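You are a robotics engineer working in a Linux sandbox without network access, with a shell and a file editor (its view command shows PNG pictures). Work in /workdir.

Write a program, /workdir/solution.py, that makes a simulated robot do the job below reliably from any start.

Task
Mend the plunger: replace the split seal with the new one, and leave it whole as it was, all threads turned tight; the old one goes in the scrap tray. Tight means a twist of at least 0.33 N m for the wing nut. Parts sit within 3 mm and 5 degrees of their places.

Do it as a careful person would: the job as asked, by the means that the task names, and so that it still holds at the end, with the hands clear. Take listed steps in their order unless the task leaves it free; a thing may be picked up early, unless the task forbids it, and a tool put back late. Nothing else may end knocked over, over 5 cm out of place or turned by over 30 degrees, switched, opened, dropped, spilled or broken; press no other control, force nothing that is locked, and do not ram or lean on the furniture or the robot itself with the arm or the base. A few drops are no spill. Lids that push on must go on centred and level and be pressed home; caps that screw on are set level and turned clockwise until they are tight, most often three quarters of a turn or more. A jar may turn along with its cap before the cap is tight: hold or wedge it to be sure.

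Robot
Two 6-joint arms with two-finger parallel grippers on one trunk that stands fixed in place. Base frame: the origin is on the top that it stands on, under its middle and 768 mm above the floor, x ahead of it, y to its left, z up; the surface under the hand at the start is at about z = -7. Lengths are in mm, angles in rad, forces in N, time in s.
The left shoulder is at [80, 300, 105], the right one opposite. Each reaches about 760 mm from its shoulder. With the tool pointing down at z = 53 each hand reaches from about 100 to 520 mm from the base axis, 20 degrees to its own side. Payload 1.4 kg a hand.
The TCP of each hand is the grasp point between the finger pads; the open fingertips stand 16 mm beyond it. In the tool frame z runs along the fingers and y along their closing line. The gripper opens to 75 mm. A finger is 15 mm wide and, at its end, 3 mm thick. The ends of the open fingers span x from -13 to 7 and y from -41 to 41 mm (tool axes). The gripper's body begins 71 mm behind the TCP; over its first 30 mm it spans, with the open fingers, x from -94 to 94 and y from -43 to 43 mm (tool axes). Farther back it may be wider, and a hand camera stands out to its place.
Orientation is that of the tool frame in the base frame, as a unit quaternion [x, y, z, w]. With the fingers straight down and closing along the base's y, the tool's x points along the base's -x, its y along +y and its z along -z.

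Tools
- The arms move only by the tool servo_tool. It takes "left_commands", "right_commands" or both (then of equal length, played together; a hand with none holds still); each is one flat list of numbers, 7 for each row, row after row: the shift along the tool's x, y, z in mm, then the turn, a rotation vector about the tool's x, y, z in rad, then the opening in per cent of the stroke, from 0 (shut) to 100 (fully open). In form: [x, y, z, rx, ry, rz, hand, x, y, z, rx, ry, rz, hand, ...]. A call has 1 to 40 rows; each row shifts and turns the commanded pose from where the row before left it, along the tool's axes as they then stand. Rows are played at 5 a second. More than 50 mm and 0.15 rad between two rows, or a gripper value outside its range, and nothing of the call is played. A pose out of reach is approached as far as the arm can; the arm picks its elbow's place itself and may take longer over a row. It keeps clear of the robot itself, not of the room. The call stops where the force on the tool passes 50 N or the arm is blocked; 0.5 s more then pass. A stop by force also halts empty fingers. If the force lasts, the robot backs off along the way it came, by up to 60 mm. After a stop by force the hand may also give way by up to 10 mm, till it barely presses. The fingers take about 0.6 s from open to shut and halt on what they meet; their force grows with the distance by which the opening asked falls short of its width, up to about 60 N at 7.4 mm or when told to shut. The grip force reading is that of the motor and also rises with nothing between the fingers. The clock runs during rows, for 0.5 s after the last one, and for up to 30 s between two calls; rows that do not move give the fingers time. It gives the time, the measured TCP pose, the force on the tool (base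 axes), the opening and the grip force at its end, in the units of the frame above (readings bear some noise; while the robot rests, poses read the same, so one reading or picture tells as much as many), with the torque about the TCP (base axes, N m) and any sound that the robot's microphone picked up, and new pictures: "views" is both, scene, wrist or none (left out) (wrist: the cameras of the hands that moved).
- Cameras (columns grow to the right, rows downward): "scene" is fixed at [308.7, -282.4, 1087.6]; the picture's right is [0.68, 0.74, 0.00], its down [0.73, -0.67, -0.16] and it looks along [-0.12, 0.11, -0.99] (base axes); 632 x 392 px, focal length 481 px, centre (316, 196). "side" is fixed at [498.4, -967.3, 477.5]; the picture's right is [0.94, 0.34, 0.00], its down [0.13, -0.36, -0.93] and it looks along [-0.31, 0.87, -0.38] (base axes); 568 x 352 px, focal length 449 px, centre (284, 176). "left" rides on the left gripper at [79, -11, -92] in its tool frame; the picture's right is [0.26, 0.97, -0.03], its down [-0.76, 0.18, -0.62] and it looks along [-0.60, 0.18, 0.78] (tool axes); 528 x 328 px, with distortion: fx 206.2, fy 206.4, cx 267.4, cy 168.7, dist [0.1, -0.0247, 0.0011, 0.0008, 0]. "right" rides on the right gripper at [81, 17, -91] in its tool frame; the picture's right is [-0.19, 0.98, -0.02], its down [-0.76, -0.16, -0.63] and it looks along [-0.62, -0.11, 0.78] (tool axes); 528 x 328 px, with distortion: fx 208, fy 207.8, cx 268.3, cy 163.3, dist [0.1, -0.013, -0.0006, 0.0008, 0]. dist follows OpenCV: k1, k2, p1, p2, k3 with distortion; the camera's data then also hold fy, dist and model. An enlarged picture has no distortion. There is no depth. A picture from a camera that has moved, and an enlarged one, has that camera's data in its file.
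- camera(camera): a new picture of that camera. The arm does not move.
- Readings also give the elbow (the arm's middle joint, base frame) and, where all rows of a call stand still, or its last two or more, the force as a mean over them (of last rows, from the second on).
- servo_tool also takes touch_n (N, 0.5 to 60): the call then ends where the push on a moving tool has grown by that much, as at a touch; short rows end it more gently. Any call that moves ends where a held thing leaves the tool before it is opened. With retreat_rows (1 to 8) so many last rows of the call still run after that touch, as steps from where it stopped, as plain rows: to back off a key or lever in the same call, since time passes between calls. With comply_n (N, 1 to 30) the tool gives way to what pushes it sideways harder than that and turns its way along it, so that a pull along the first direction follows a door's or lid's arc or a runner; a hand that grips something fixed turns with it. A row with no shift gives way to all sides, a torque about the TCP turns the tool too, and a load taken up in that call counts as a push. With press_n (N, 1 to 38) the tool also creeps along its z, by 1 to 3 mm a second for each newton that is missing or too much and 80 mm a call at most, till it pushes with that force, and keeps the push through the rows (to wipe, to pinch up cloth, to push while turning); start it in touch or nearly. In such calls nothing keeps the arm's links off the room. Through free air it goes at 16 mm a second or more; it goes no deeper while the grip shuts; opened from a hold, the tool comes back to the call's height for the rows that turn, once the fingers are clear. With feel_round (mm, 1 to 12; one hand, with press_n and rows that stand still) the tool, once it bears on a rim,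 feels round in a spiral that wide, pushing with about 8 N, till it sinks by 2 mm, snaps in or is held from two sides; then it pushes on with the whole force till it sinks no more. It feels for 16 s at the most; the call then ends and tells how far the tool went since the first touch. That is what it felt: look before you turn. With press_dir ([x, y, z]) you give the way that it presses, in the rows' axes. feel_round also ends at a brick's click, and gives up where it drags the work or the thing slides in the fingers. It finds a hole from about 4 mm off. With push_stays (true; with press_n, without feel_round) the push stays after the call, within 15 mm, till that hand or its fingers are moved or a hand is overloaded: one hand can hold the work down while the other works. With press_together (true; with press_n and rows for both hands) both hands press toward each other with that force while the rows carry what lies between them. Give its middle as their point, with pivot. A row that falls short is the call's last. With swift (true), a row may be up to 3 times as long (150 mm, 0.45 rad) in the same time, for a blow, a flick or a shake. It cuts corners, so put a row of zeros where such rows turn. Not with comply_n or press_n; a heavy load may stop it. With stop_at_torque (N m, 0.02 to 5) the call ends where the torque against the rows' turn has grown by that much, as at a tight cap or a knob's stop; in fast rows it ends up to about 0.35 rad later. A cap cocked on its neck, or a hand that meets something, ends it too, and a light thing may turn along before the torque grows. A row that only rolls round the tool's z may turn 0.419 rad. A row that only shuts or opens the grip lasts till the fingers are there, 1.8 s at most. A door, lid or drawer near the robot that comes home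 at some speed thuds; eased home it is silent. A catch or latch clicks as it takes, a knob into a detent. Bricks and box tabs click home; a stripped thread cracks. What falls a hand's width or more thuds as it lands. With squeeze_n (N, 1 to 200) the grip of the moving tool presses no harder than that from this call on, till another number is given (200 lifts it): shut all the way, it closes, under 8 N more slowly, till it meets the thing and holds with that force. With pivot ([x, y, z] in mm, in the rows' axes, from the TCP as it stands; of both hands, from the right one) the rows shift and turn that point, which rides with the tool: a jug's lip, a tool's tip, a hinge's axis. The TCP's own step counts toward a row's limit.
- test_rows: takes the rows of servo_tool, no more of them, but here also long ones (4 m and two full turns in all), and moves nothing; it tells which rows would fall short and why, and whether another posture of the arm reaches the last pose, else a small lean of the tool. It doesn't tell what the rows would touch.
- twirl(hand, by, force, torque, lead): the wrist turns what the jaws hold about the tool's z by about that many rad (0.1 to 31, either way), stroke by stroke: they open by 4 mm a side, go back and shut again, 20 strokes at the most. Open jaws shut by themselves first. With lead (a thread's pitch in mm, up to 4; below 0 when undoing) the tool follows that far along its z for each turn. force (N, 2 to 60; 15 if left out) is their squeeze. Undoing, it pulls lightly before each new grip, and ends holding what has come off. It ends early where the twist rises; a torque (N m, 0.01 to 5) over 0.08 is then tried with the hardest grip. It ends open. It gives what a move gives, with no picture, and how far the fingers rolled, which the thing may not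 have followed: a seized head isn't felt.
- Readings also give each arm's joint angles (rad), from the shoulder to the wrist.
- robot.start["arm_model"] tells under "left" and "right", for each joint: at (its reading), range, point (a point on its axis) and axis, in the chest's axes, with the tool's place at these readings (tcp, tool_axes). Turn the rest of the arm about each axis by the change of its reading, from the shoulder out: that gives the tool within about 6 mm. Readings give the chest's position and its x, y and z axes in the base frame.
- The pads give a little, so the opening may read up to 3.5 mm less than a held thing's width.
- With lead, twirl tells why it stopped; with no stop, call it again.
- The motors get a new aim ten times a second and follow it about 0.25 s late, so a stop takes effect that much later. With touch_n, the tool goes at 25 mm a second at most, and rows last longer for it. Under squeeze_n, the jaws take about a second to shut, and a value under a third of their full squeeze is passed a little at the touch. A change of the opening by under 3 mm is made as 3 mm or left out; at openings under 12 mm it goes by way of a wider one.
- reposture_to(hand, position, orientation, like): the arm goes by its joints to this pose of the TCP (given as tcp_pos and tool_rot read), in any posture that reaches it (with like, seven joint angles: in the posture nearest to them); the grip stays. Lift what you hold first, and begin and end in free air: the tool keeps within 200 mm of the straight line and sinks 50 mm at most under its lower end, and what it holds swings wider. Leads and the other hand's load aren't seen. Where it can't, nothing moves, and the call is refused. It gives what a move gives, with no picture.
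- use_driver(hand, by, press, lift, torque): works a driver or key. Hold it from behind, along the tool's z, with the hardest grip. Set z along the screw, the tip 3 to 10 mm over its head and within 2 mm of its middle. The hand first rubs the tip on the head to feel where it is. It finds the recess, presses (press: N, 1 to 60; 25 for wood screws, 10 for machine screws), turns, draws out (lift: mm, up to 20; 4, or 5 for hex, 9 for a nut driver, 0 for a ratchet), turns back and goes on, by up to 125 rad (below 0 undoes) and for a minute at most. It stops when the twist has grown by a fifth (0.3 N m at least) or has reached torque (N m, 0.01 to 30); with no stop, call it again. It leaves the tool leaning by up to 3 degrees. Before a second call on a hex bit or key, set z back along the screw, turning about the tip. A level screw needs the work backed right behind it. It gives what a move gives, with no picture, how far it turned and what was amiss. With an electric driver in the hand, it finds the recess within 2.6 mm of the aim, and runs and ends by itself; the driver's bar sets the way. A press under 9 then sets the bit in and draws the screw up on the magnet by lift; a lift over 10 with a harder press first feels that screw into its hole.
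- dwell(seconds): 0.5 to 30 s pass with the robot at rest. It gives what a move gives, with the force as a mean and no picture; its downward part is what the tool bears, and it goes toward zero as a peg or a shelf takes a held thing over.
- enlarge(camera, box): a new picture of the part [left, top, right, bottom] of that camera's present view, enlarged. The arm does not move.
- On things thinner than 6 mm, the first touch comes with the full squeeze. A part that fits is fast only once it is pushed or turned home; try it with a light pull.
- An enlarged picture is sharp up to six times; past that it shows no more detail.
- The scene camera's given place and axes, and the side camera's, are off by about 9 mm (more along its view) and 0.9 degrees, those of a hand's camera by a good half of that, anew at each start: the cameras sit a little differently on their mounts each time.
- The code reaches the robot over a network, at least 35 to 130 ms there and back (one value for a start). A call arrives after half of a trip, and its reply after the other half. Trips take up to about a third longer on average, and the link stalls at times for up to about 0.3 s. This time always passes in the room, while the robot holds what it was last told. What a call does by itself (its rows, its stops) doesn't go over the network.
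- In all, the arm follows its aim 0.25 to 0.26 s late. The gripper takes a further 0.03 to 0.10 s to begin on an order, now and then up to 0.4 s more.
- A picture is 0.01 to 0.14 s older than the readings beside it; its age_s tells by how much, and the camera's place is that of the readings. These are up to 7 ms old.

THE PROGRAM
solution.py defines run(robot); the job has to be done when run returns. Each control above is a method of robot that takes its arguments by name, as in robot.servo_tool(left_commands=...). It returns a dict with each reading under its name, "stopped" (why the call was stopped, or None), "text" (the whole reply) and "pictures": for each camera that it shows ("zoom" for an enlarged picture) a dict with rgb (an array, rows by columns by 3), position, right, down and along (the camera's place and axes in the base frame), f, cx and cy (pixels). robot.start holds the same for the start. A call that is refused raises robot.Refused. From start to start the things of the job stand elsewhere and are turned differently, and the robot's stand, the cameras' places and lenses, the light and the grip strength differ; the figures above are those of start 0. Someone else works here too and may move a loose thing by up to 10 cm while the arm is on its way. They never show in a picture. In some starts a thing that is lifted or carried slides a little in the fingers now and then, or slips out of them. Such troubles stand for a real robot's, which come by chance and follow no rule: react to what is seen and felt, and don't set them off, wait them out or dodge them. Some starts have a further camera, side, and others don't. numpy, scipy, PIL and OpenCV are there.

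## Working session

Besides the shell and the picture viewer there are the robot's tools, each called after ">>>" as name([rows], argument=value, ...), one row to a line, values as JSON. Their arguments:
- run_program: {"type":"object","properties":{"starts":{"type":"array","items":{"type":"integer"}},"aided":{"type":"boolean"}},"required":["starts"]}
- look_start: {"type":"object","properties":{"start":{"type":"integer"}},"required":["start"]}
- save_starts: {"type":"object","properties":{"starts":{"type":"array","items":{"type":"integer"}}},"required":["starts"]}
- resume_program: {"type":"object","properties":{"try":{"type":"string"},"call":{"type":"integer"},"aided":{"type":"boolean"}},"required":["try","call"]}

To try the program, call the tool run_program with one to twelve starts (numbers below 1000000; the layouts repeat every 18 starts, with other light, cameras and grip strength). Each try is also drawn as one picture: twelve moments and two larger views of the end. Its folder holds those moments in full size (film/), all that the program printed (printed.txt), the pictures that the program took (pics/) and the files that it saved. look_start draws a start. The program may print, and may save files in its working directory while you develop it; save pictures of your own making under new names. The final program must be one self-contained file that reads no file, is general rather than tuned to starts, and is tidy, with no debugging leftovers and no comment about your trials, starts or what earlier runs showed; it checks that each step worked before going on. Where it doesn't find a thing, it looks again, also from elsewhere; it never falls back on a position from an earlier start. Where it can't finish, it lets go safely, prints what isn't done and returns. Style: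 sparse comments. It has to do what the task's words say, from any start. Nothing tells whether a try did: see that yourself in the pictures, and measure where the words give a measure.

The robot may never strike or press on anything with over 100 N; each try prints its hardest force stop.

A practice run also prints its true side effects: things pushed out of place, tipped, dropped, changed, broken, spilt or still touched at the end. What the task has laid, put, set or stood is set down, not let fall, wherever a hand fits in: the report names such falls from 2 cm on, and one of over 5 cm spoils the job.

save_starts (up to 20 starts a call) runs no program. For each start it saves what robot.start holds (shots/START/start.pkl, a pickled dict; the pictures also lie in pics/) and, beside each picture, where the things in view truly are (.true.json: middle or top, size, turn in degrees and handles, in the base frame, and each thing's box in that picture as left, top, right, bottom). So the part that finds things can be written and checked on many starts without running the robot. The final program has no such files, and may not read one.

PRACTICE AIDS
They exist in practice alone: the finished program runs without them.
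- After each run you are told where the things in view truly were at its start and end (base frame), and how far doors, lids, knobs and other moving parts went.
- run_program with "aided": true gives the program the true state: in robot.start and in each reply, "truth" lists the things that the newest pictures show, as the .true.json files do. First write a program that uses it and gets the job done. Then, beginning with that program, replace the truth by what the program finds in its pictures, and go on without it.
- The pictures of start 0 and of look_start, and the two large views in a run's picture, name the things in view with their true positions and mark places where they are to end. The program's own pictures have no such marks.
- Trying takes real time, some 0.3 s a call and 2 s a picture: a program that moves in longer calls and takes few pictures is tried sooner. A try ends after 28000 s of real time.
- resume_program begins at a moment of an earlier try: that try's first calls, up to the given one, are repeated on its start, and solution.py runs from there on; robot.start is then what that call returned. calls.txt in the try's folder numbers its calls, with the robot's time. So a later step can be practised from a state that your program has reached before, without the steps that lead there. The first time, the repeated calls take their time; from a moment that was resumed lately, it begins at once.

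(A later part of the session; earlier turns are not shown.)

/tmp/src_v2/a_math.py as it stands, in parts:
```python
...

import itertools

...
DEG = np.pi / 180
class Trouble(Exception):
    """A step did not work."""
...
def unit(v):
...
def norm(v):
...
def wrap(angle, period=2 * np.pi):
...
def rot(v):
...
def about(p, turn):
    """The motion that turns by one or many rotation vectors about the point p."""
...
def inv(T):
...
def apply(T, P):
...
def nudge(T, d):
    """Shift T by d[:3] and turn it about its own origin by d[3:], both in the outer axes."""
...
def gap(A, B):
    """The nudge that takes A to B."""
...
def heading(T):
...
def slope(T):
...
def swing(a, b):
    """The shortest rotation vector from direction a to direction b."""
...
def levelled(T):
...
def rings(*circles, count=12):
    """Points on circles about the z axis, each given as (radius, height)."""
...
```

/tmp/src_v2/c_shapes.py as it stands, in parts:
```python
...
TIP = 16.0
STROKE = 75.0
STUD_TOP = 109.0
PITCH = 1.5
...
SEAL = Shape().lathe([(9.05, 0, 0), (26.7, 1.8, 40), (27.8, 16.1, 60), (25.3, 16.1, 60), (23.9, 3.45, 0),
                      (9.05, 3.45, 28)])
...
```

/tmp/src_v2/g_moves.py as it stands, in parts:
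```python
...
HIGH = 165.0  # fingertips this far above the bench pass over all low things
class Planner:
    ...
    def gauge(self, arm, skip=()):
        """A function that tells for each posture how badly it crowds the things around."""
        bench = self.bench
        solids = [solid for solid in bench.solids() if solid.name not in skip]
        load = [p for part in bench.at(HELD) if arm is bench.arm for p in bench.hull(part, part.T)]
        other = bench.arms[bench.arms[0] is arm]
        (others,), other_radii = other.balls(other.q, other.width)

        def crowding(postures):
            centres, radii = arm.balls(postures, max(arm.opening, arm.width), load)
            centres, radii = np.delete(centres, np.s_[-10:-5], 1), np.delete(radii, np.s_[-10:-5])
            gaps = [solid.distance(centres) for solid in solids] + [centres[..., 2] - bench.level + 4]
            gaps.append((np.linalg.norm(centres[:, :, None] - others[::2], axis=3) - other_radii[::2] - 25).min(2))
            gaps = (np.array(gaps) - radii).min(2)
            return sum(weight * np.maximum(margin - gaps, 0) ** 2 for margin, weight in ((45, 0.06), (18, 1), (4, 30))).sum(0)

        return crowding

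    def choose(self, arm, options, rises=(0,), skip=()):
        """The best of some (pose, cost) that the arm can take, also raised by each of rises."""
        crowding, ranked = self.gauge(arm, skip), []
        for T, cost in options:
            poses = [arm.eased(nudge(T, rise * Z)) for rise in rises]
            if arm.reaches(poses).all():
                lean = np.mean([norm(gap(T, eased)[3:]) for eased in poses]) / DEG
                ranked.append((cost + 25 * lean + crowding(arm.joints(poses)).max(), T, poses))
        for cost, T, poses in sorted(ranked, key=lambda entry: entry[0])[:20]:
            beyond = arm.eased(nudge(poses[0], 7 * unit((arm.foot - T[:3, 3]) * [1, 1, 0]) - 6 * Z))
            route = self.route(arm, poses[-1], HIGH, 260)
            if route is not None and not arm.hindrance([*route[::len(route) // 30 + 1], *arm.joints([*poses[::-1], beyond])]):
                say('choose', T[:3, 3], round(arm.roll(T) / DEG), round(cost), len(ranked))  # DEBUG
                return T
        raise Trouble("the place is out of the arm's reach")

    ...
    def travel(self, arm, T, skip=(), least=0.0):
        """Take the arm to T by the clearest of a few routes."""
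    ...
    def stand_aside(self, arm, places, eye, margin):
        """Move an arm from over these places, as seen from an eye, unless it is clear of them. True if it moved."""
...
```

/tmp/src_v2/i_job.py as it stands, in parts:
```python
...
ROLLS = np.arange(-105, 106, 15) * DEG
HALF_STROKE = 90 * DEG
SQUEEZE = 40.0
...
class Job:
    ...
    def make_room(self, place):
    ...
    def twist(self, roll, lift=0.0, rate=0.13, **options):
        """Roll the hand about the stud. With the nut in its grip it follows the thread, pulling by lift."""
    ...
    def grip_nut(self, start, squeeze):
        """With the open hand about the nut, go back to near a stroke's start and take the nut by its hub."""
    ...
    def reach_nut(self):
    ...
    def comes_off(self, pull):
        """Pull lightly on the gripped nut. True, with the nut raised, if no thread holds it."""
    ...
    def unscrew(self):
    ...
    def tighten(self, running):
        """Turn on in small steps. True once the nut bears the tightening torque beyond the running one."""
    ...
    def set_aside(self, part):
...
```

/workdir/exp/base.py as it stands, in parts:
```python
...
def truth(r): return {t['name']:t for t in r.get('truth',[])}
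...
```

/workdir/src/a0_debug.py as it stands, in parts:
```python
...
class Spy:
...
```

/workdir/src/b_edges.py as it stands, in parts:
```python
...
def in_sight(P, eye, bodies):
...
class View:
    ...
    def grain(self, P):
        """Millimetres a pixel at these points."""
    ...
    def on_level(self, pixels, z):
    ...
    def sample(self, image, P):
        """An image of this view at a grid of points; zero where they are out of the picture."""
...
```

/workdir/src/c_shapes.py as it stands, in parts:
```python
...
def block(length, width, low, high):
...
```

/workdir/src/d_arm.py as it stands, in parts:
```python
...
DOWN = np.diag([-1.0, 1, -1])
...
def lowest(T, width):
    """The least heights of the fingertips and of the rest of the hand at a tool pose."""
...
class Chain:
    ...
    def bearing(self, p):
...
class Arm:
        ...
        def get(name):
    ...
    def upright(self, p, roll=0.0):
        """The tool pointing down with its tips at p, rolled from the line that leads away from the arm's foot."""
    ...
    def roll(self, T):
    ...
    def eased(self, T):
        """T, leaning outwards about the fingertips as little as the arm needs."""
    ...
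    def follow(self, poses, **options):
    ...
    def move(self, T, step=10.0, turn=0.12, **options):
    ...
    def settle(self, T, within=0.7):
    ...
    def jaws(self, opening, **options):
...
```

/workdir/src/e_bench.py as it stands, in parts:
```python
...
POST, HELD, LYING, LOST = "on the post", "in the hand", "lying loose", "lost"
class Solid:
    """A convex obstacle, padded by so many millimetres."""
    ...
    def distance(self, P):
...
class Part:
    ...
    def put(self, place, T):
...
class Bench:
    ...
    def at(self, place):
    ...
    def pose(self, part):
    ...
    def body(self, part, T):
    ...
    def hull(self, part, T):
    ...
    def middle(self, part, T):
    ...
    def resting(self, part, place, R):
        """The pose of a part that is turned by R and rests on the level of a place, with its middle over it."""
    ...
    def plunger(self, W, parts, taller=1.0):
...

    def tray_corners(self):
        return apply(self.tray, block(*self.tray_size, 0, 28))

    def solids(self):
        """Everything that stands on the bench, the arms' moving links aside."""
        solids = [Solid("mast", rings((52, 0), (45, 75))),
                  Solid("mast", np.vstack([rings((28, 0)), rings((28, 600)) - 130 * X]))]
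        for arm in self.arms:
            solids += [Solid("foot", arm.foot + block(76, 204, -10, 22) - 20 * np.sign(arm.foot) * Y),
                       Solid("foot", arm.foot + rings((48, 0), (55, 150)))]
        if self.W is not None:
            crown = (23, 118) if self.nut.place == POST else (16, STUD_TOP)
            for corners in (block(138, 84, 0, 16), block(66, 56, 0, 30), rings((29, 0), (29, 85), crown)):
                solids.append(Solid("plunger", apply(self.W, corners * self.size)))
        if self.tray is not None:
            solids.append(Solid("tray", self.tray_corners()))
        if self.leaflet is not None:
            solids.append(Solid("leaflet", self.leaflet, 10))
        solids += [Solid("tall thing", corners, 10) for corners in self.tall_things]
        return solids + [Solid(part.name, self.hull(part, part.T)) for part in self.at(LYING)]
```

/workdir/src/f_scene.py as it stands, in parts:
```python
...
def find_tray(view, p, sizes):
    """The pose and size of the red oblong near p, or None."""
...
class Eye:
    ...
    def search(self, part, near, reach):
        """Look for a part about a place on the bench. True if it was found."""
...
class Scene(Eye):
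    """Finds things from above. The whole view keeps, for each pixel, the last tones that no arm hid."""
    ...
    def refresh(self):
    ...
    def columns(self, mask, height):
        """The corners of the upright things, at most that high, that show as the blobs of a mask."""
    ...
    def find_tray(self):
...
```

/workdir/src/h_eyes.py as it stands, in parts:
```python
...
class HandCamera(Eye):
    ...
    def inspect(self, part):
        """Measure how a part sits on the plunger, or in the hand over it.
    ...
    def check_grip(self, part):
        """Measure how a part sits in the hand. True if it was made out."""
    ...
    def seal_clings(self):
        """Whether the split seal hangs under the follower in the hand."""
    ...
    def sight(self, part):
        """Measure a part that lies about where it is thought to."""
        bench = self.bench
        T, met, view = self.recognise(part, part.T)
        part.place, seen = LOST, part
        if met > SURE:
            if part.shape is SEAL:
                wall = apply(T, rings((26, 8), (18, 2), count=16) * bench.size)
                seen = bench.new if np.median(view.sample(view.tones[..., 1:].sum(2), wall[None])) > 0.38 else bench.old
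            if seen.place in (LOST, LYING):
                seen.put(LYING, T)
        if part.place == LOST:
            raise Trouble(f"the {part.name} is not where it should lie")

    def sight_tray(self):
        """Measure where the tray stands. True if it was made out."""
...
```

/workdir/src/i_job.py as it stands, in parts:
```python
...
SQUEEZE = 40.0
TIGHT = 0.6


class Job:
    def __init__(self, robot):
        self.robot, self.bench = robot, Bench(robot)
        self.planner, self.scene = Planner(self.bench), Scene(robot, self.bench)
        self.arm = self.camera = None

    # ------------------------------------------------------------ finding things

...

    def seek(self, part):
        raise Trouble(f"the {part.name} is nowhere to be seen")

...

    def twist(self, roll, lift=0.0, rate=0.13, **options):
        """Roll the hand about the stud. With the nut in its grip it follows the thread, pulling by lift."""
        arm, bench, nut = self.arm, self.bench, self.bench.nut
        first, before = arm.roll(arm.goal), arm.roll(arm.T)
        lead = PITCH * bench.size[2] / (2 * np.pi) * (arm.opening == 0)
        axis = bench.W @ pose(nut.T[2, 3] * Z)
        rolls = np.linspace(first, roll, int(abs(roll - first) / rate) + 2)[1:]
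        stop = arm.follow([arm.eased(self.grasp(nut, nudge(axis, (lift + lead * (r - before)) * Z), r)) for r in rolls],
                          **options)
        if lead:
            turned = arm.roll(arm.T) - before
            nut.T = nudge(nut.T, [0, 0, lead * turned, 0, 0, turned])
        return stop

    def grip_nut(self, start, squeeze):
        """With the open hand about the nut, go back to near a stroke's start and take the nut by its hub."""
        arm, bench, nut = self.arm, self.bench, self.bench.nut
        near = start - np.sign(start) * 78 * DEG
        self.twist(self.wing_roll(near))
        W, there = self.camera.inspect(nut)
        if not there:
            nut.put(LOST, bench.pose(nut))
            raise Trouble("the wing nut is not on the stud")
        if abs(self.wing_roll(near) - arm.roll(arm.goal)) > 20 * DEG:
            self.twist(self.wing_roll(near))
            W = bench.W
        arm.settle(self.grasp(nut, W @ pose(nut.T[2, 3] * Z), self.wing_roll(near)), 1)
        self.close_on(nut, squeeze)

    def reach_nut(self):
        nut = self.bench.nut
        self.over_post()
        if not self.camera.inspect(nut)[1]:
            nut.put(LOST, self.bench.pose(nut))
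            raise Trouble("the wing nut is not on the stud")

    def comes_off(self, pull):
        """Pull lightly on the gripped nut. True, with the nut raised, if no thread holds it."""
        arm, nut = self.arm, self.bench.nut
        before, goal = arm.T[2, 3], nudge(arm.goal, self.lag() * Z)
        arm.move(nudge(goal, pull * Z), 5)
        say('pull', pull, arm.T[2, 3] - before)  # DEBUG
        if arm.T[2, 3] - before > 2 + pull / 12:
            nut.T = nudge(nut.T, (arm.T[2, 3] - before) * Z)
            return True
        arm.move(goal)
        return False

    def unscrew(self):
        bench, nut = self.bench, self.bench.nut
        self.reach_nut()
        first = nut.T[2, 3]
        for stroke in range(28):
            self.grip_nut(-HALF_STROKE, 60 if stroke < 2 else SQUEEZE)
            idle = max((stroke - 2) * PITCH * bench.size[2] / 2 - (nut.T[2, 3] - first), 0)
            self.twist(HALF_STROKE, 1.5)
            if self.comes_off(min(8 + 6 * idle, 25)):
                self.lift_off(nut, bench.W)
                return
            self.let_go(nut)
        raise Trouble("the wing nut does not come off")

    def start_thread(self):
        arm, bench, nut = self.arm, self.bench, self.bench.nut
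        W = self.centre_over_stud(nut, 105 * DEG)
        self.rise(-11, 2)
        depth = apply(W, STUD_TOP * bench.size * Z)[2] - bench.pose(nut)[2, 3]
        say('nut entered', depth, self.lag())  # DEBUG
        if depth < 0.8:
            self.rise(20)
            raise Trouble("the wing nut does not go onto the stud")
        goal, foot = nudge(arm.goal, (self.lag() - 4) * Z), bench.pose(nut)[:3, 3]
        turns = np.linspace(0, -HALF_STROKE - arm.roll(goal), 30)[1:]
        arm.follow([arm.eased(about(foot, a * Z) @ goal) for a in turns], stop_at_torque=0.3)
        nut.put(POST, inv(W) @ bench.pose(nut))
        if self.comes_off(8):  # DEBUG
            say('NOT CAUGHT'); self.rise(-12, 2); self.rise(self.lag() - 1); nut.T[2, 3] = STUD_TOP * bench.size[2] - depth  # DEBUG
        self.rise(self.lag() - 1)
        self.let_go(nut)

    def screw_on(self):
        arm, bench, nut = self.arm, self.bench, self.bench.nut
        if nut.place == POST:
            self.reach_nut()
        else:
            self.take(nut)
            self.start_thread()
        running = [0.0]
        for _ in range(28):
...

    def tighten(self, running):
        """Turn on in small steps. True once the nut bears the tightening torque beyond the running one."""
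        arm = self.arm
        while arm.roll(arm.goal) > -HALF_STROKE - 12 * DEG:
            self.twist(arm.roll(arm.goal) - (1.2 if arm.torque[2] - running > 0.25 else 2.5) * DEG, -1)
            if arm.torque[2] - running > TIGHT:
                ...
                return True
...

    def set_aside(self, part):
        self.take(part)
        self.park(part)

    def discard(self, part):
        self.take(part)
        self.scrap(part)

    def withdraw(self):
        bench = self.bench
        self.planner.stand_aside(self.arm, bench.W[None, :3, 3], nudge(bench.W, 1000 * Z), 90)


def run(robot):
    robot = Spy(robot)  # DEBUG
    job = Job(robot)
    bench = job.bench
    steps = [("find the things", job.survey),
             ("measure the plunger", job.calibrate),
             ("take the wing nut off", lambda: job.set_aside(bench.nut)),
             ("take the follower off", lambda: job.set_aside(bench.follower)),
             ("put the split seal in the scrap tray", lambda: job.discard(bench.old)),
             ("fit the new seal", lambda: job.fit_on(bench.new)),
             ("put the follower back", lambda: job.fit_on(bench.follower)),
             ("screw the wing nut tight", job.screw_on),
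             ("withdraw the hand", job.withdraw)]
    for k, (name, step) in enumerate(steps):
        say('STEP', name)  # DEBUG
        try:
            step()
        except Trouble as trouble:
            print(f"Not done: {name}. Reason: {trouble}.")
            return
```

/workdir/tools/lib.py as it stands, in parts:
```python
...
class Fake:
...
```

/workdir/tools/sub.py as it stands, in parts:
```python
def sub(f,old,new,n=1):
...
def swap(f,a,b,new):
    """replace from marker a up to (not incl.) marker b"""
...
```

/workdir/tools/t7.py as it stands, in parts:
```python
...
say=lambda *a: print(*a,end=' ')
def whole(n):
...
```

```bash
cd /workdir && python3 - <<'E'
import sys; sys.path.insert(0,'tools')
from sub import *
sub('i_job.py','''        self.arm = self.camera = None
''','''        self.arm = self.camera = None
        self.wish = self.grip_width = 0.0
''')
sub('i_job.py','''TIGHT = 0.6
''','''TIGHT = 0.6
TIPPED = 28 * DEG
''')
swap('i_job.py','    def seek(self','    def twist(self','''    def uncover(self, near, reach):
        places = near + rings((reach / 4, 0), (reach / 1.6, 0), (reach, 0))
        for arm in sorted(self.bench.arms, key=lambda arm: arm is self.arm):
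            self.planner.stand_aside(arm, places, self.scene.eye, 30)

    def seek(self, part):
        """Look for a lost part on the post, from above, and with the hand's camera from round about."""
        arm, bench = self.arm, self.bench
        if part.place != LOST:
            return
        last = bench.W if part.T is None else part.T
        near = np.r_[last[:2, 3], bench.level]
        if last[2, 3] > bench.level + 50 and norm(near - bench.W[:3, 3]) < 200:
            part.put(POST, pose(STUD_TOP * bench.size * Z))
            self.over_post(self.wish)
            if self.camera.inspect(part)[1]:
                return
            part.put(LOST, last)
        for reach in (150, 380):
            self.uncover(near, reach)
            if self.scene.search(part, near, reach):
                return
        for place in near + rings((110, 0), count=5) @ rot(self.wish * Z):
            options = [(arm.upright(place + height * Z, roll), height) for roll in ROLLS[::2] for height in (110, HIGH)]
            with contextlib.suppress(Trouble):
                self.planner.travel(arm, self.planner.choose(arm, options, worst=1500))
                if self.camera.search(part, place, 130):
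                    return
        raise Trouble(f"the {part.name} is nowhere to be seen")

    # ------------------------------------------------------------ taking things

    def grasp(self, part, T, roll):
        """The tool's pose for a part that stands at T."""
        return self.arm.upright(T[:3, 3] + part.grip * self.bench.size * Z, roll)

    def wing_roll(self, near):
        """The roll nearest to this one that puts the pads beside the nut's wings."""
        T = self.bench.pose(self.bench.nut)
        return near + wrap(heading(T) - self.arm.chain.bearing(T[:3, 3]) - near, np.pi)

    def spans(self, part):
        return -6 < self.arm.width - part.width * self.bench.size[0] < 2.5

    def close_on(self, part, squeeze=SQUEEZE, anyhow=False):
        self.arm.jaws(0, squeeze_n=squeeze)
        self.grip_width = self.arm.width
        if not (self.arm.width > 5 if anyhow else self.spans(part)):
            raise Trouble(f"the fingers missed the {part.name}")

    def let_go(self, part):
        self.arm.jaws(min(max(part.width, 44) * self.bench.size[0] + 14, STROKE))

    def rise(self, by, step=6.0):
        return self.arm.move(nudge(self.arm.goal, by * Z), step)

    def lag(self):
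        return (self.arm.T - self.arm.goal)[2, 3]

    def still_holds(self, part):
        if self.arm.width < self.grip_width - 2.5:
            raise Trouble(f"the {part.name} has slipped")

    def confirm(self, part):
        self.still_holds(part)
        if not self.camera.check_grip(part):
            raise Trouble(f"the {part.name} is not in the fingers as it should be")

    def sits_right(self, part):
        """Whether the held part is upright in the hand, and taken where it should be."""
        limit = {self.bench.nut: 7, self.bench.old: 32}.get(part, 13) * DEG
        return self.spans(part) and slope(pose(R=DOWN) @ part.T) < limit

    def over_post(self, wish):
        """Bring the empty hand to just above the plunger."""
        arm, bench = self.arm, self.bench
        tips = bench.W[:3, 3] + (bench.crown() + 8) * Z
        near = norm((apply(arm.T, TIP * Z) - tips)[:2]) < 12
        if near:
            self.rise(max(tips[2] - apply(arm.goal, TIP * Z)[2], 0))
        arm.opening = STROKE
        options = [(arm.upright(tips, roll), 3 * abs(roll - wish) / DEG) for roll in ROLLS]
        self.planner.travel(arm, self.planner.choose(arm, options, (-45, 0, 15), ["plunger"]), ["plunger"] * near)

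    def visit(self, part, wish):
        """Look at a part on the post from just above. Returns the plunger's pose as seen from there."""
        self.over_post(wish)
        return self.look_at(part)

    def look_at(self, part):
        W, there = self.camera.inspect(part)
        if not there:
            part.put(LOST, self.bench.pose(part))
            raise Trouble(f"the {part.name} is not on the plunger")
        return W

    def take(self, part):
        """Get a part into the hand, from wherever it is."""
        self.seek(part)
        if part.place == LYING:
            self.pick_up(part)
        elif part.place == POST and part is self.bench.nut:
            self.unscrew()
        elif part.place == POST:
            self.grip_on_post(part, self.visit(part, self.wish))
            if part is self.bench.follower:
                self.rise(22, 0.3)  # slowly, as it sits tight in the seal
            self.lift_off(part)

    def take_upright(self, part):
        for _ in range(5):
            self.take(part)
            if self.sits_right(part):
                return
            self.park(part)
        raise Trouble(f"the {part.name} cannot be stood up")

    def grip_on_post(self, part, W):
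        arm = self.arm
        arm.jaws(min(part.width * self.bench.size[0] + (16 if part.shape is SEAL else 9) + 30 * slope(part.T), STROKE))
        arm.settle(self.grasp(part, W @ part.T, arm.roll(arm.goal)))
        self.close_on(part)
        part.put(HELD, inv(arm.T) @ W @ part.T)

    def lift_off(self, part):
        bench = self.bench
        clear = bench.level + STUD_TOP * bench.size[2] + 4
        for _ in range(3):
            self.still_holds(part)
            self.rise(min(clear + 8 - bench.floor(part, bench.pose(part)), 45 + self.lag()), 3)
            self.confirm(part)
            if bench.floor(part, bench.pose(part)) > clear:
                return
        self.rise(self.lag())
        part.put(POST, inv(bench.W) @ bench.pose(part))
        raise Trouble(f"the {part.name} does not come off")

    def grasps(self, part):
        """Tool poses that take a lying part, with costs. A hand that leans along a tipped part can stand it up."""
        arm, bench, T = self.arm, self.bench, part.T
        tipped = slope(T) > TIPPED
        turns = np.arange(0, 360, 12) * DEG + np.arctan2(-T[2, 0], T[2, 1])
        if part is bench.nut:
            turns = np.array([0, 180] if tipped and abs(T[2, 0]) < 0.6 else [90, 270]) * DEG
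        point = apply(T, (part.widest * bench.size if tipped else part.grip * bench.size + TIP - PAD) * Z)
        floor, options = bench.floor(part, T), []
        for line in (T[:3, :3] @ rot(turn * Z) @ X for turn in turns):
            down = unit(line * line[2] - Z)
            for lean in np.arange(-48, 49, 4 if tipped else 12) * DEG:
                tool = pose(point, rot(lean * line) @ np.c_[np.cross(line, down), line, down]) @ pose(-PAD)
                tool = nudge(tool, max(floor + 1 - lowest(tool, arm.opening)[0], 0) * Z)
                if abs(line[2]) < (0.8 if part is bench.nut else 0.15) and lowest(arm.eased(tool), arm.opening)[1] > floor + 7:
                    options.append((tool, (15 * slope(pose(R=DOWN) @ inv(tool) @ T) + abs(arm.roll(tool) - self.wish)) / DEG))
        return options

    def lookout(self, part, roll):
        top = self.bench.hull(part, part.T)[:, 2].max()
        return self.arm.eased(self.arm.upright(np.r_[self.bench.middle(part, part.T)[:2], top + 20], roll))

    def pick_up(self, part):
        arm, bench = self.arm, self.bench
        self.make_room(part.T[:3, 3])
        for look in range(5):
            tipped = slope(part.T) > TIPPED
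            arm.opening = min((np.ptp(part.hull[:, 0]) if tipped else part.width + 4) * bench.size[0] + 14, STROKE)
            options = [(T, cost + 3 * bool(look) * abs(arm.roll(T) - arm.roll(arm.T)) / DEG) for T, cost in self.grasps(part)]
            T = self.planner.choose(arm, options, (0, 30), [part.name])
            lookout = self.lookout(part, arm.roll(T))
            way = gap(arm.T, lookout)
            if look and norm(way[:3]) < 15 and norm(way[3:]) < 20 * DEG:
                break
            self.planner.travel(arm, lookout)
            self.camera.sight(part)
        else:
            raise Trouble(f"the {part.name} does not lie still")
        arm.move(nudge(T, (lookout[2, 3] - T[2, 3] - 12) * Z))
        arm.settle(T)
        self.close_on(part, anyhow=tipped)
        part.put(HELD, inv(arm.T) @ part.T)
        self.rise(25)
        if tipped:
            arm.move(lookout)
        self.confirm(part)

    # ------------------------------------------------------------ putting things down

    def holding_poses(self, part, place, lean=np.pi):
        """Tool poses that hold a part at a place, as upright as that much lean makes it, with a cost for the roll."""
        hanging = self.arm.upright(place) @ part.T
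        turn = swing(hanging[:3, 2], Z)
        R = rot(unit(turn) * min(norm(turn), lean)) @ hanging[:3, :3]
        return [(self.bench.resting(part, place, rot(Z * roll) @ R) @ inv(part.T), abs(roll) / DEG) for roll in ROLLS]

    def best_lean(self, part):
        """The most that the hand can lean over the bench without leaving the held part in the balance."""
        tilt = slope(pose(R=DOWN) @ part.T)
        for lean in np.arange(60, -1, -3) * DEG:
            T, _ = self.holding_poses(part, self.arm.foot + 300 * X, lean)[0]
            if lowest(T, self.arm.width + 12)[1] > 7 and not 45 * DEG < tilt - lean < 85 * DEG:
                break
        return lean

    def lower(self, part, T):
        """Go down to about T, till what is held bears on something."""
        arm = self.arm
        stop = arm.move(nudge(T, 7 * Z), 6)
        if not stop:
            arm.settle(nudge(T, 7 * Z), 2)
        for depth in (3, 7, 11, 15, 20, 26):
            before = arm.T[2, 3]
            stop = stop or arm.move(nudge(T, -depth * Z), 2.5)
            self.still_holds(part)
            if stop:
                raise Trouble(f"the hand was stopped ({stop})")
            if before - arm.T[2, 3] < 1 and self.lag() > 4:
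                self.rise(self.lag() + 1)
                return
        raise Trouble("nothing is there to set it on")

    def release(self, part, T):
        """Set the held part down at about T and look at it. Returns the view."""
        arm, bench = self.arm, self.bench
        self.lower(part, arm.eased(T))
        T = bench.pose(part)
        place = np.r_[bench.middle(part, T)[:2], bench.floor(part, T)]
        part.put(LYING, T)
        lookout = self.lookout(part, arm.roll(arm.goal))
        arm.jaws(min(arm.width + 12, STROKE))
        if slope(T) < 50 * DEG:
            part.T = bench.resting(part, place, levelled(T))
        self.rise(lookout[2, 3] - arm.goal[2, 3])
        arm.move(lookout)
        return self.camera.sight(part)

    def park(self, part):
        """Set the held part down on a bare piece of the bench."""
        arm, bench, planner = self.arm, self.bench, self.planner
        places = np.array([arm.foot + [r * np.cos(a), r * np.sin(a), bench.level]
                           for r in range(190, 421, 20) for a in np.arange(-100, 101, 4) * DEG])
        room = np.min([self.scene.room(places)] + [solid.distance(places + 8 * Z) for solid in bench.solids()], axis=0)
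        costs = (0.3 * np.maximum(95 - room, 0) ** 2 + 0.5 * np.linalg.norm(places - bench.W[:3, 3], axis=1)
                 + np.abs(np.linalg.norm(places - arm.foot, axis=1) - 270))
        lean = self.best_lean(part)
        options = [(T, cost + costs[k]) for k in np.argsort(costs)[:36:3] if room[k] > 35
                   for T, cost in self.holding_poses(part, places[k], lean)[1::3]]
        T = planner.choose(arm, options, (0, 30))
        say('park lean', lean / DEG, 'room', room[np.argsort(costs)[:36:3]])  # DEBUG
        planner.travel(arm, nudge(T, 25 * Z))
        self.release(part, T)

    def over_tray(self, part, height, skip):
        arm, bench = self.arm, self.bench
        long_side = bench.tray[:3, np.argmax(bench.tray_size)]
        options = [(T, cost + 150 * (1 - abs(T[:3, 1] @ long_side)) + 5 * len(skip) * norm(gap(arm.T, arm.eased(T))[3:]) / DEG)
                   for T, cost in self.holding_poses(part, bench.tray[:3, 3] + 3 * Z, 8 * DEG)]
        T = self.planner.choose(arm, options, (0, 55), ["tray"])
        self.planner.travel(arm, nudge(T, height * Z), skip)
        return T

    def scrap(self, part):
        bench = self.bench
        for _ in range(4):
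            place = bench.tray[:3, 3]
            self.make_room(place)
            self.over_tray(part, 70, [])
            if not self.camera.sight_tray():
                self.uncover(place, 170)
                self.scene.refresh()
                self.scene.find_tray()
            elif norm(bench.tray[:3, 3] - place) < 25:
                break
        else:
            raise Trouble("the scrap tray is not where it was")
        view = self.release(part, self.over_tray(part, 48, ["tray"]))
        around = np.r_[bench.middle(part, part.T)[:2], bench.floor(part, part.T)] + rings((35, 0), count=36) * bench.size
        around = around[in_sight(around, view.eye, [bench.body(part, part.T), *view.screens])]
        say('in tray', len(around), np.percentile(view.sample(view.tones[..., 1], around[None]), [10, 50]))  # DEBUG
        if slope(part.T) > 15 * DEG or np.median(view.sample(view.tones[..., 1], around[None])) < 0.17:
            raise Trouble(f"the {part.name} does not lie in the tray")

    # ------------------------------------------------------------ the post and its thread

    def centre_over_stud(self, part, wish):
        """Hold a part level just above the stud. Returns the plunger's pose as seen from there."""
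        arm, bench = self.arm, self.bench
        top = (STUD_TOP * bench.size + (3 if part is bench.nut else 7)) * Z
        options = [(T, 3 * abs(wrap(arm.roll(T) - wish)) / DEG) for T, _ in self.holding_poses(part, apply(bench.W, top))]
        T = self.planner.choose(arm, options, (part.seat * bench.size[2] - top[2], 5), ["plunger"])
        self.planner.travel(arm, nudge(T, 7 * Z))
        for _ in range(4):
            self.still_holds(part)
            W, there = self.camera.inspect(part)
            if not (there and self.sits_right(part)):
                raise Trouble(f"the {part.name} is not in the fingers as it should be")
            now = bench.pose(part)
            wanted = pose(apply(W, top), levelled(now)[:3, :3])
            miss = gap(now, wanted)
            arm.settle(wanted @ inv(part.T), 0.5)
            if norm(miss[:2]) < 2.5 and norm(miss[3:]) < 4 * DEG:
                self.still_holds(part)
                return W
        raise Trouble(f"the {part.name} cannot be centred")

    def wipe_seal_off(self, push):
        """Draw the follower up the stud while pushing it sideways, so that the seal under it is peeled off."""
        arm, bench, follower = self.arm, self.bench, self.bench.follower
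        cone = apply(self.centre_over_stud(follower, self.wish), 85 * bench.size * Z)
        self.rise(cone[2] - bench.pose(follower)[2, 3], 3)
        self.still_holds(follower)
        centred, side = nudge(arm.goal, self.lag() * Z), push * unit(arm.goal[:3, 1] * [1, 1, 0])
        bench.old.put(POST, pose(85 * bench.size * Z))
        arm.move(nudge(about(cone, 8 * DEG * unit(np.cross(side, Z))) @ centred, side), 3)
        self.rise(18 * bench.size[2], 0.5)
        arm.move(nudge(centred, 18 * bench.size * Z), 3)
        self.lift_off(follower)

    def push_home(self, part, W):
        """Push the held part down the post till it stops on its seat."""
        arm, bench = self.arm, self.bench
        seat = (W @ bench.seat(part))[2, 3]
        stop = self.rise(seat - bench.pose(part)[2, 3] - 3, 3)
        while not stop and self.lag() < 42:
            self.still_holds(part)
            before = arm.T[2, 3]
            stop = self.rise(-6, 3)
            above = bench.pose(part)[2, 3] - seat
            if above < -2 or (above < 1 and before - arm.T[2, 3] < 0.8):
                break
        say('pushed', bench.pose(part)[2, 3] - seat, self.lag(), arm.force)  # DEBUG
        part.put(POST, nudge(bench.seat(part), max(bench.pose(part)[2, 3] - seat, 0) * Z))
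        self.rise(self.lag() - 2)
        self.let_go(part)

''')
sub('i_job.py','''        W, there = self.camera.inspect(nut)
        if not there:
            nut.put(LOST, bench.pose(nut))
            raise Trouble("the wing nut is not on the stud")
''','''        W = self.look_at(nut)
''')
swap('i_job.py','    def reach_nut(self','    def comes_off','')
swap('i_job.py','    def unscrew(self','    def tighten(self','''    def unscrew(self):
        arm, bench, nut = self.arm, self.bench, self.bench.nut
        self.visit(nut, self.wish)
        first = nut.T[2, 3]
        for stroke in range(28):
            self.grip_nut(-HALF_STROKE, 60 if stroke < 2 else SQUEEZE)
            idle = max((stroke - 2) * PITCH * bench.size[2] / 2 - (nut.T[2, 3] - first), 0)
            self.twist(HALF_STROKE, 1.5)
            if (nut.T[2, 3] > (STUD_TOP - 8) * bench.size[2] or idle > 1) and self.comes_off(min(8 + 6 * idle, 25)):
                nut.put(HELD, inv(arm.T) @ bench.pose(nut))
                self.lift_off(nut)
                return
            self.let_go(nut)
        raise Trouble("the wing nut does not come off")

    def start_thread(self):
        arm, bench, nut = self.arm, self.bench, self.bench.nut
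        W = self.centre_over_stud(nut, 105 * DEG - abs(self.wish) / 2)
        self.rise(-11, 2)
        self.still_holds(nut)
        depth = apply(W, STUD_TOP * bench.size * Z)[2] - bench.pose(nut)[2, 3]
        say('nut entered', depth, self.lag())  # DEBUG
        if depth < 0.8:
            raise Trouble("the wing nut does not go onto the stud")
        goal, foot = nudge(arm.goal, (self.lag() - 4) * Z), bench.pose(nut)[:3, 3]
        turns = np.linspace(0, -HALF_STROKE - arm.roll(goal), 30)[1:]
        arm.follow([arm.eased(about(foot, a * Z) @ goal) for a in turns], stop_at_torque=0.3)
        nut.put(POST, inv(W) @ bench.pose(nut))
        self.rise(self.lag() - 1)
        self.let_go(nut)

    def run_down(self):
        """Screw the nut down stroke by stroke. True once it is tight."""
        arm, bench, nut = self.arm, self.bench, self.bench.nut
        running, heights = [0.0], []
        while len(heights) < 7 or heights[-1] < heights[-7] - 1.2:
            self.grip_nut(HALF_STROKE, 60)
            heights.append(gap(bench.seat(nut), nut.T)[2])
            stop = self.twist(-HALF_STROKE, -1.5, 0.13 if heights[-1] > 1.6 else 0.04, stop_at_torque=0.3)
            tight = stop and self.tighten(np.median(running))
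            if not stop:
                running.append(arm.torque[2])
            self.let_go(nut)
            if tight:
                return True
        return False

''')
swap('i_job.py','    def set_aside(self',None,'''    def set_aside(self, part):
        self.take(part)
        pushes = [-40, 34, -27, 20]
        while part is self.bench.follower and self.camera.seal_clings():
            if not pushes:
                raise Trouble("the split seal does not come off the follower")
            self.wipe_seal_off(pushes.pop())
        self.park(part)

    def discard(self, part):
        self.take_upright(part)
        self.scrap(part)

    def fit_on(self, part):
        for _ in range(4):
            self.seek(part)
            if part.place == POST:
                W = self.visit(part, self.arm.roll(self.arm.goal))
                short = gap(self.bench.seat(part), part.T)[2]
                if short < 1.3 and slope(part.T) < 4 * DEG:
                    return
                if short < 9 and slope(part.T) < 7 * DEG:
                    self.grip_on_post(part, W)
                    self.push_home(part, W)
                    continue
            self.take_upright(part)
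            self.push_home(part, self.centre_over_stud(part, self.wish))
        raise Trouble(f"the {part.name} is not on its seat")

    def screw_on(self, nut):
        bench = self.bench
        self.seek(nut)
        if nut.place == POST:
            self.visit(nut, self.wish)
        if nut.place != POST or nut.T[2, 3] > (STUD_TOP - 1.2) * bench.size[2] or slope(nut.T) > 7 * DEG:
            self.take_upright(nut)
            self.start_thread()
        tight = self.run_down()
        self.visit(nut, self.wish)
        if gap(bench.seat(nut), nut.T)[2] > 2:
            self.unscrew()
            raise Trouble("the wing nut does not go down to its seat")
        if not tight:
            raise Trouble("the wing nut does not get tight")

    def withdraw(self):
        bench = self.bench
        self.planner.stand_aside(self.arm, bench.W[None, :3, 3], nudge(bench.W, 1000 * Z), 90)

    def recover(self):
        """After a step has gone wrong: find out what is still in the hand, and get the hand clear."""
        arm, bench = self.arm, self.bench
        if len(bench.at(HELD)) > 1:
            bench.old.put(POST, bench.seat(bench.old))
        arm.move(arm.T, 5)
        width = np.inf
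        while bench.at(HELD) and arm.width < width - 0.3:
            width = arm.width
            arm.jaws(0)
        tips = apply(arm.T, TIP * Z)
        at_post = norm((tips - bench.W[:3, 3])[:2]) < 45
        top = bench.level + (STUD_TOP * bench.size[2] if at_post else 30)
        for part in bench.at(HELD):
            if arm.width < 1.5 or (arm.width < self.grip_width - 2.5 and tips[2] < top + 2):
                part.put(LOST, bench.pose(part))
        self.grip_width = arm.width
        if not bench.at(HELD) and not arm.opening:
            arm.jaws(min(arm.width + 14, STROKE))
        self.rise(max(top + 32 - tips[2], 0), 4)
        for part in bench.at(HELD):
            if not self.camera.check_grip(part):
                self.park(part)

    def attempt(self, step, *parts):
        """Do a step, trying again with the hand turned otherwise. Returns the last trouble if no try works."""
        last = None
        for wish in (0, 0, 45, -45, 20, 90, -90, -20):
            self.wish = wish * DEG
            try:
                if last and self.arm:
                    self.recover()
                step(*parts)
                return None
            except (Trouble, self.robot.Refused) as trouble:
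                say('TROUBLE', trouble)  # DEBUG
                last = trouble
        return last

    def give_up(self):
        """Set down what is in the hand, and withdraw."""
        self.recover()
        for part in self.bench.at(HELD):
            self.park(part)
        self.withdraw()


def run(robot):
    robot = Spy(robot)  # DEBUG
    job = Job(robot)
    bench = job.bench
    steps = [("find the plunger and the scrap tray", job.survey),
             ("measure the plunger", job.calibrate),
             ("find the new seal", job.seek, bench.new),
             ("take the wing nut off", job.set_aside, bench.nut),
             ("take the follower off", job.set_aside, bench.follower),
             ("put the split seal in the scrap tray", job.discard, bench.old),
             ("fit the new seal", job.fit_on, bench.new),
             ("put the follower back", job.fit_on, bench.follower),
             ("screw the wing nut tight", job.screw_on, bench.nut),
             ("withdraw the hand", job.withdraw)]
    for k, (name, *step) in enumerate(steps):
        say('STEP', name)  # DEBUG
        trouble = job.attempt(*step)
        if trouble:
            if job.arm:
                job.attempt(job.give_up)
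            print(f"Gave up, because {trouble}. Not done: {', '.join(left[0] for left in steps[k:])}.")
            return
    print("The plunger is mended.")
''')
sub('a_math.py','import itertools','import contextlib\nimport itertools')
sub('h_eyes.py','''            raise Trouble(f"the {part.name} is not where it should lie")
''','''            raise Trouble(f"the {part.name} is not where it should lie")
        return view
''')
sub('h_eyes.py','where it is thought to."""','where it is thought to. Returns the view."""')
sub('g_moves.py','def choose(self, arm, options, rises=(0,), skip=()):','def choose(self, arm, options, rises=(0,), skip=(), worst=np.inf):')
sub('g_moves.py','            if route is not None and not arm.hind','            if cost < worst and route is not None and not arm.hind')
sub('g_moves.py','bench.solids() if solid.name not in skip','bench.solids(hollow=True) if solid.name not in skip')
swap('e_bench.py','    def tray_corners','        solids = [Solid("mast"','''    def crown(self):
        """The height of the stud or of what sits highest on it."""
        return max([STUD_TOP * self.size[2]] + [self.hull(part, part.T)[:, 2].max() + 3 for part in self.at(POST)])

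    def solids(self, hollow=False):
        """Everything that stands on the bench, the arms' moving links aside; a hollow tray is just its walls."""
''')
sub('e_bench.py','''            crown = (23, 118) if self.nut.place == POST else (16, STUD_TOP)
''','''            crown = (23 if self.crown() > (STUD_TOP + 1) * self.size[2] else 16, self.crown() / self.size[2])
''')
sub('e_bench.py','''            solids.append(Solid("tray", self.tray_corners()))
''','''            length, width = self.tray_size
            walls = [wall for side in (-0.5, 0.5) for wall in (block(4, width, 0, 28) + side * (length - 4) * X,
                                                               block(length, 4, 0, 28) + side * (width - 4) * Y)]
            solids += [Solid("tray", apply(self.tray, corners)) for corners in (walls if hollow else [np.vstack(walls)])]
''')
sub('e_bench.py','Solid("tall thing", corners, 10)','Solid("tall thing", corners, 20)')
E
cat > /tmp/t.py <<'E'
exec(open('/workdir/tools/t7.py').read().split("if __name__")[0])
for n in list(range(36))+[47,65,83]:
    v=whole(n); s=Scene.__new__(Scene); s.whole=v; s.bench=Bench(Fake(n)); s.grain=v.grain(v.on_level(v.centre,0))
    green = (v.tones[..., 1] < -0.15) & (np.abs(v.tones[..., 2]) < -v.tones[..., 1])
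    t=truth(n).get('pump barrel')
    C=s.columns(green,290)
    if t or C: print(n,t and (t['centre'],t['size']),[(c.mean(0)[:2].round(),round(np.ptp(c[:,0])/2)) for c in C])
E
python3 /tmp/t.py
```

```text
1 None [(array([ 878., -306.]), 46)]
2 ([509.0, -465.0, 140.0], [183.0, 124.0, 288.0]) [(array([ 541., -443.]), 47)]
3 None [(array([ 926., -313.]), 54)]
4 ([569.0, -591.0, 113.0], [153.0, 103.0, 240.0]) [(array([ 605., -634.]), 36)]
5 None [(array([ 917., -181.]), 25)]
6 ([625.0, -525.0, 121.0], [161.0, 108.0, 253.0]) [(array([387., 868.]), 131), (array([ 197., 1007.]), 27), (array([165., 932.]), 58)]
8 ([485.0, -124.0, 110.0], [151.0, 102.0, 237.0]) [(array([ 492., -121.]), 74)]
9 ([653.0, -501.0, 122.0], [156.0, 105.0, 245.0]) [(array([ 24., 701.]), 23), (array([ 736., -522.]), 84), (array([ 868., -570.]), 31), (array([ 923., -589.]), 34), (array([660., 711.]), 18)]
10 None [(array([ 832., -187.]), 50)]
12 None [(array([-307.,  334.]), 56)]
13 ([206.0, -398.0, 125.0], [160.0, 108.0, 251.0]) [(array([ 231., -375.]), 25)]
14 ([464.0, -580.0, 118.0], [157.0, 106.0, 246.0]) [(array([ 529., -615.]), 143)]
15 ([244.0, -425.0, 120.0], [164.0, 111.0, 258.0]) [(array([ 248., -398.]), 16)]
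16 ([690.0, -442.0, 140.0], [182.0, 123.0, 286.0]) []
17 None [(array([-66., 613.]), 53), (array([1008., -280.]), 131), (array([-716.,  357.]), 100)]
18 None [(array([ 937., -231.]), 50)]
19 None [(array([ 909., -325.]), 66)]
20 ([509.0, -465.0, 140.0], [183.0, 124.0, 288.0]) [(array([ 671., -536.]), 140)]
21 None [(array([ 978., -466.]), 24)]
22 ([569.0, -591.0, 113.0], [153.0, 103.0, 240.0]) [(array([ 590., -577.]), 61), (array([280., 599.]), 242)]
23 None [(array([-137.,  536.]), 42)]
24 ([625.0, -525.0, 121.0], [161.0, 108.0, 253.0]) [(array([661., 742.]), 83), (array([ 736., -627.]), 51)]
25 ([570.0, -699.0, 120.0], [163.0, 110.0, 256.0]) [(array([ 668., -727.]), 138), (array([426., 530.]), 53)]
26 ([485.0, -124.0, 110.0], [151.0, 102.0, 237.0]) [(array([ 532., -105.]), 72), (array([ 238., 1077.]), 119)]
27 ([653.0, -501.0, 122.0], [156.0, 105.0, 245.0]) [(array([ 820., -526.]), 125)]
29 None [(array([-151., -237.]), 90)]
30 None [(array([-335.,  349.]), 92), (array([-452.,  418.]), 28), (array([ 133., -919.]), 58)]
31 ([206.0, -398.0, 125.0], [160.0, 108.0, 251.0]) []
32 ([464.0, -580.0, 118.0], [157.0, 106.0, 246.0]) [(array([ 545., -753.]), 31), (array([ 546., -651.]), 132)]
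33 ([244.0, -425.0, 120.0], [164.0, 111.0, 258.0]) []
34 ([690.0, -442.0, 140.0], [182.0, 123.0, 286.0]) [(array([ 796., -451.]), 126), (array([ 19., 963.]), 114)]
35 None [(array([1206., -287.]), 44), (array([1172., -283.]), 28), (array([ 971., -285.]), 82), (array([-294.,  599.]), 16), (array([-336.,  548.]), 26), (array([-632.,  315.]), 50)]
47 ([-134.0, -190.0, 123.0], [159.0, 107.0, 249.0]) [(array([1345.,  222.]), 46), (array([1283.,    7.]), 120), (array([-128., -181.]), 67), (array([-200., -229.]), 32)]
65 None [(array([-288., -237.]), 29), (array([-104., -178.]), 54), (array([-226., -296.]), 42)]
83 None [(array([1164., -244.]), 45), (array([1287., -358.]), 24), (array([-203., -285.]), 132)]
```

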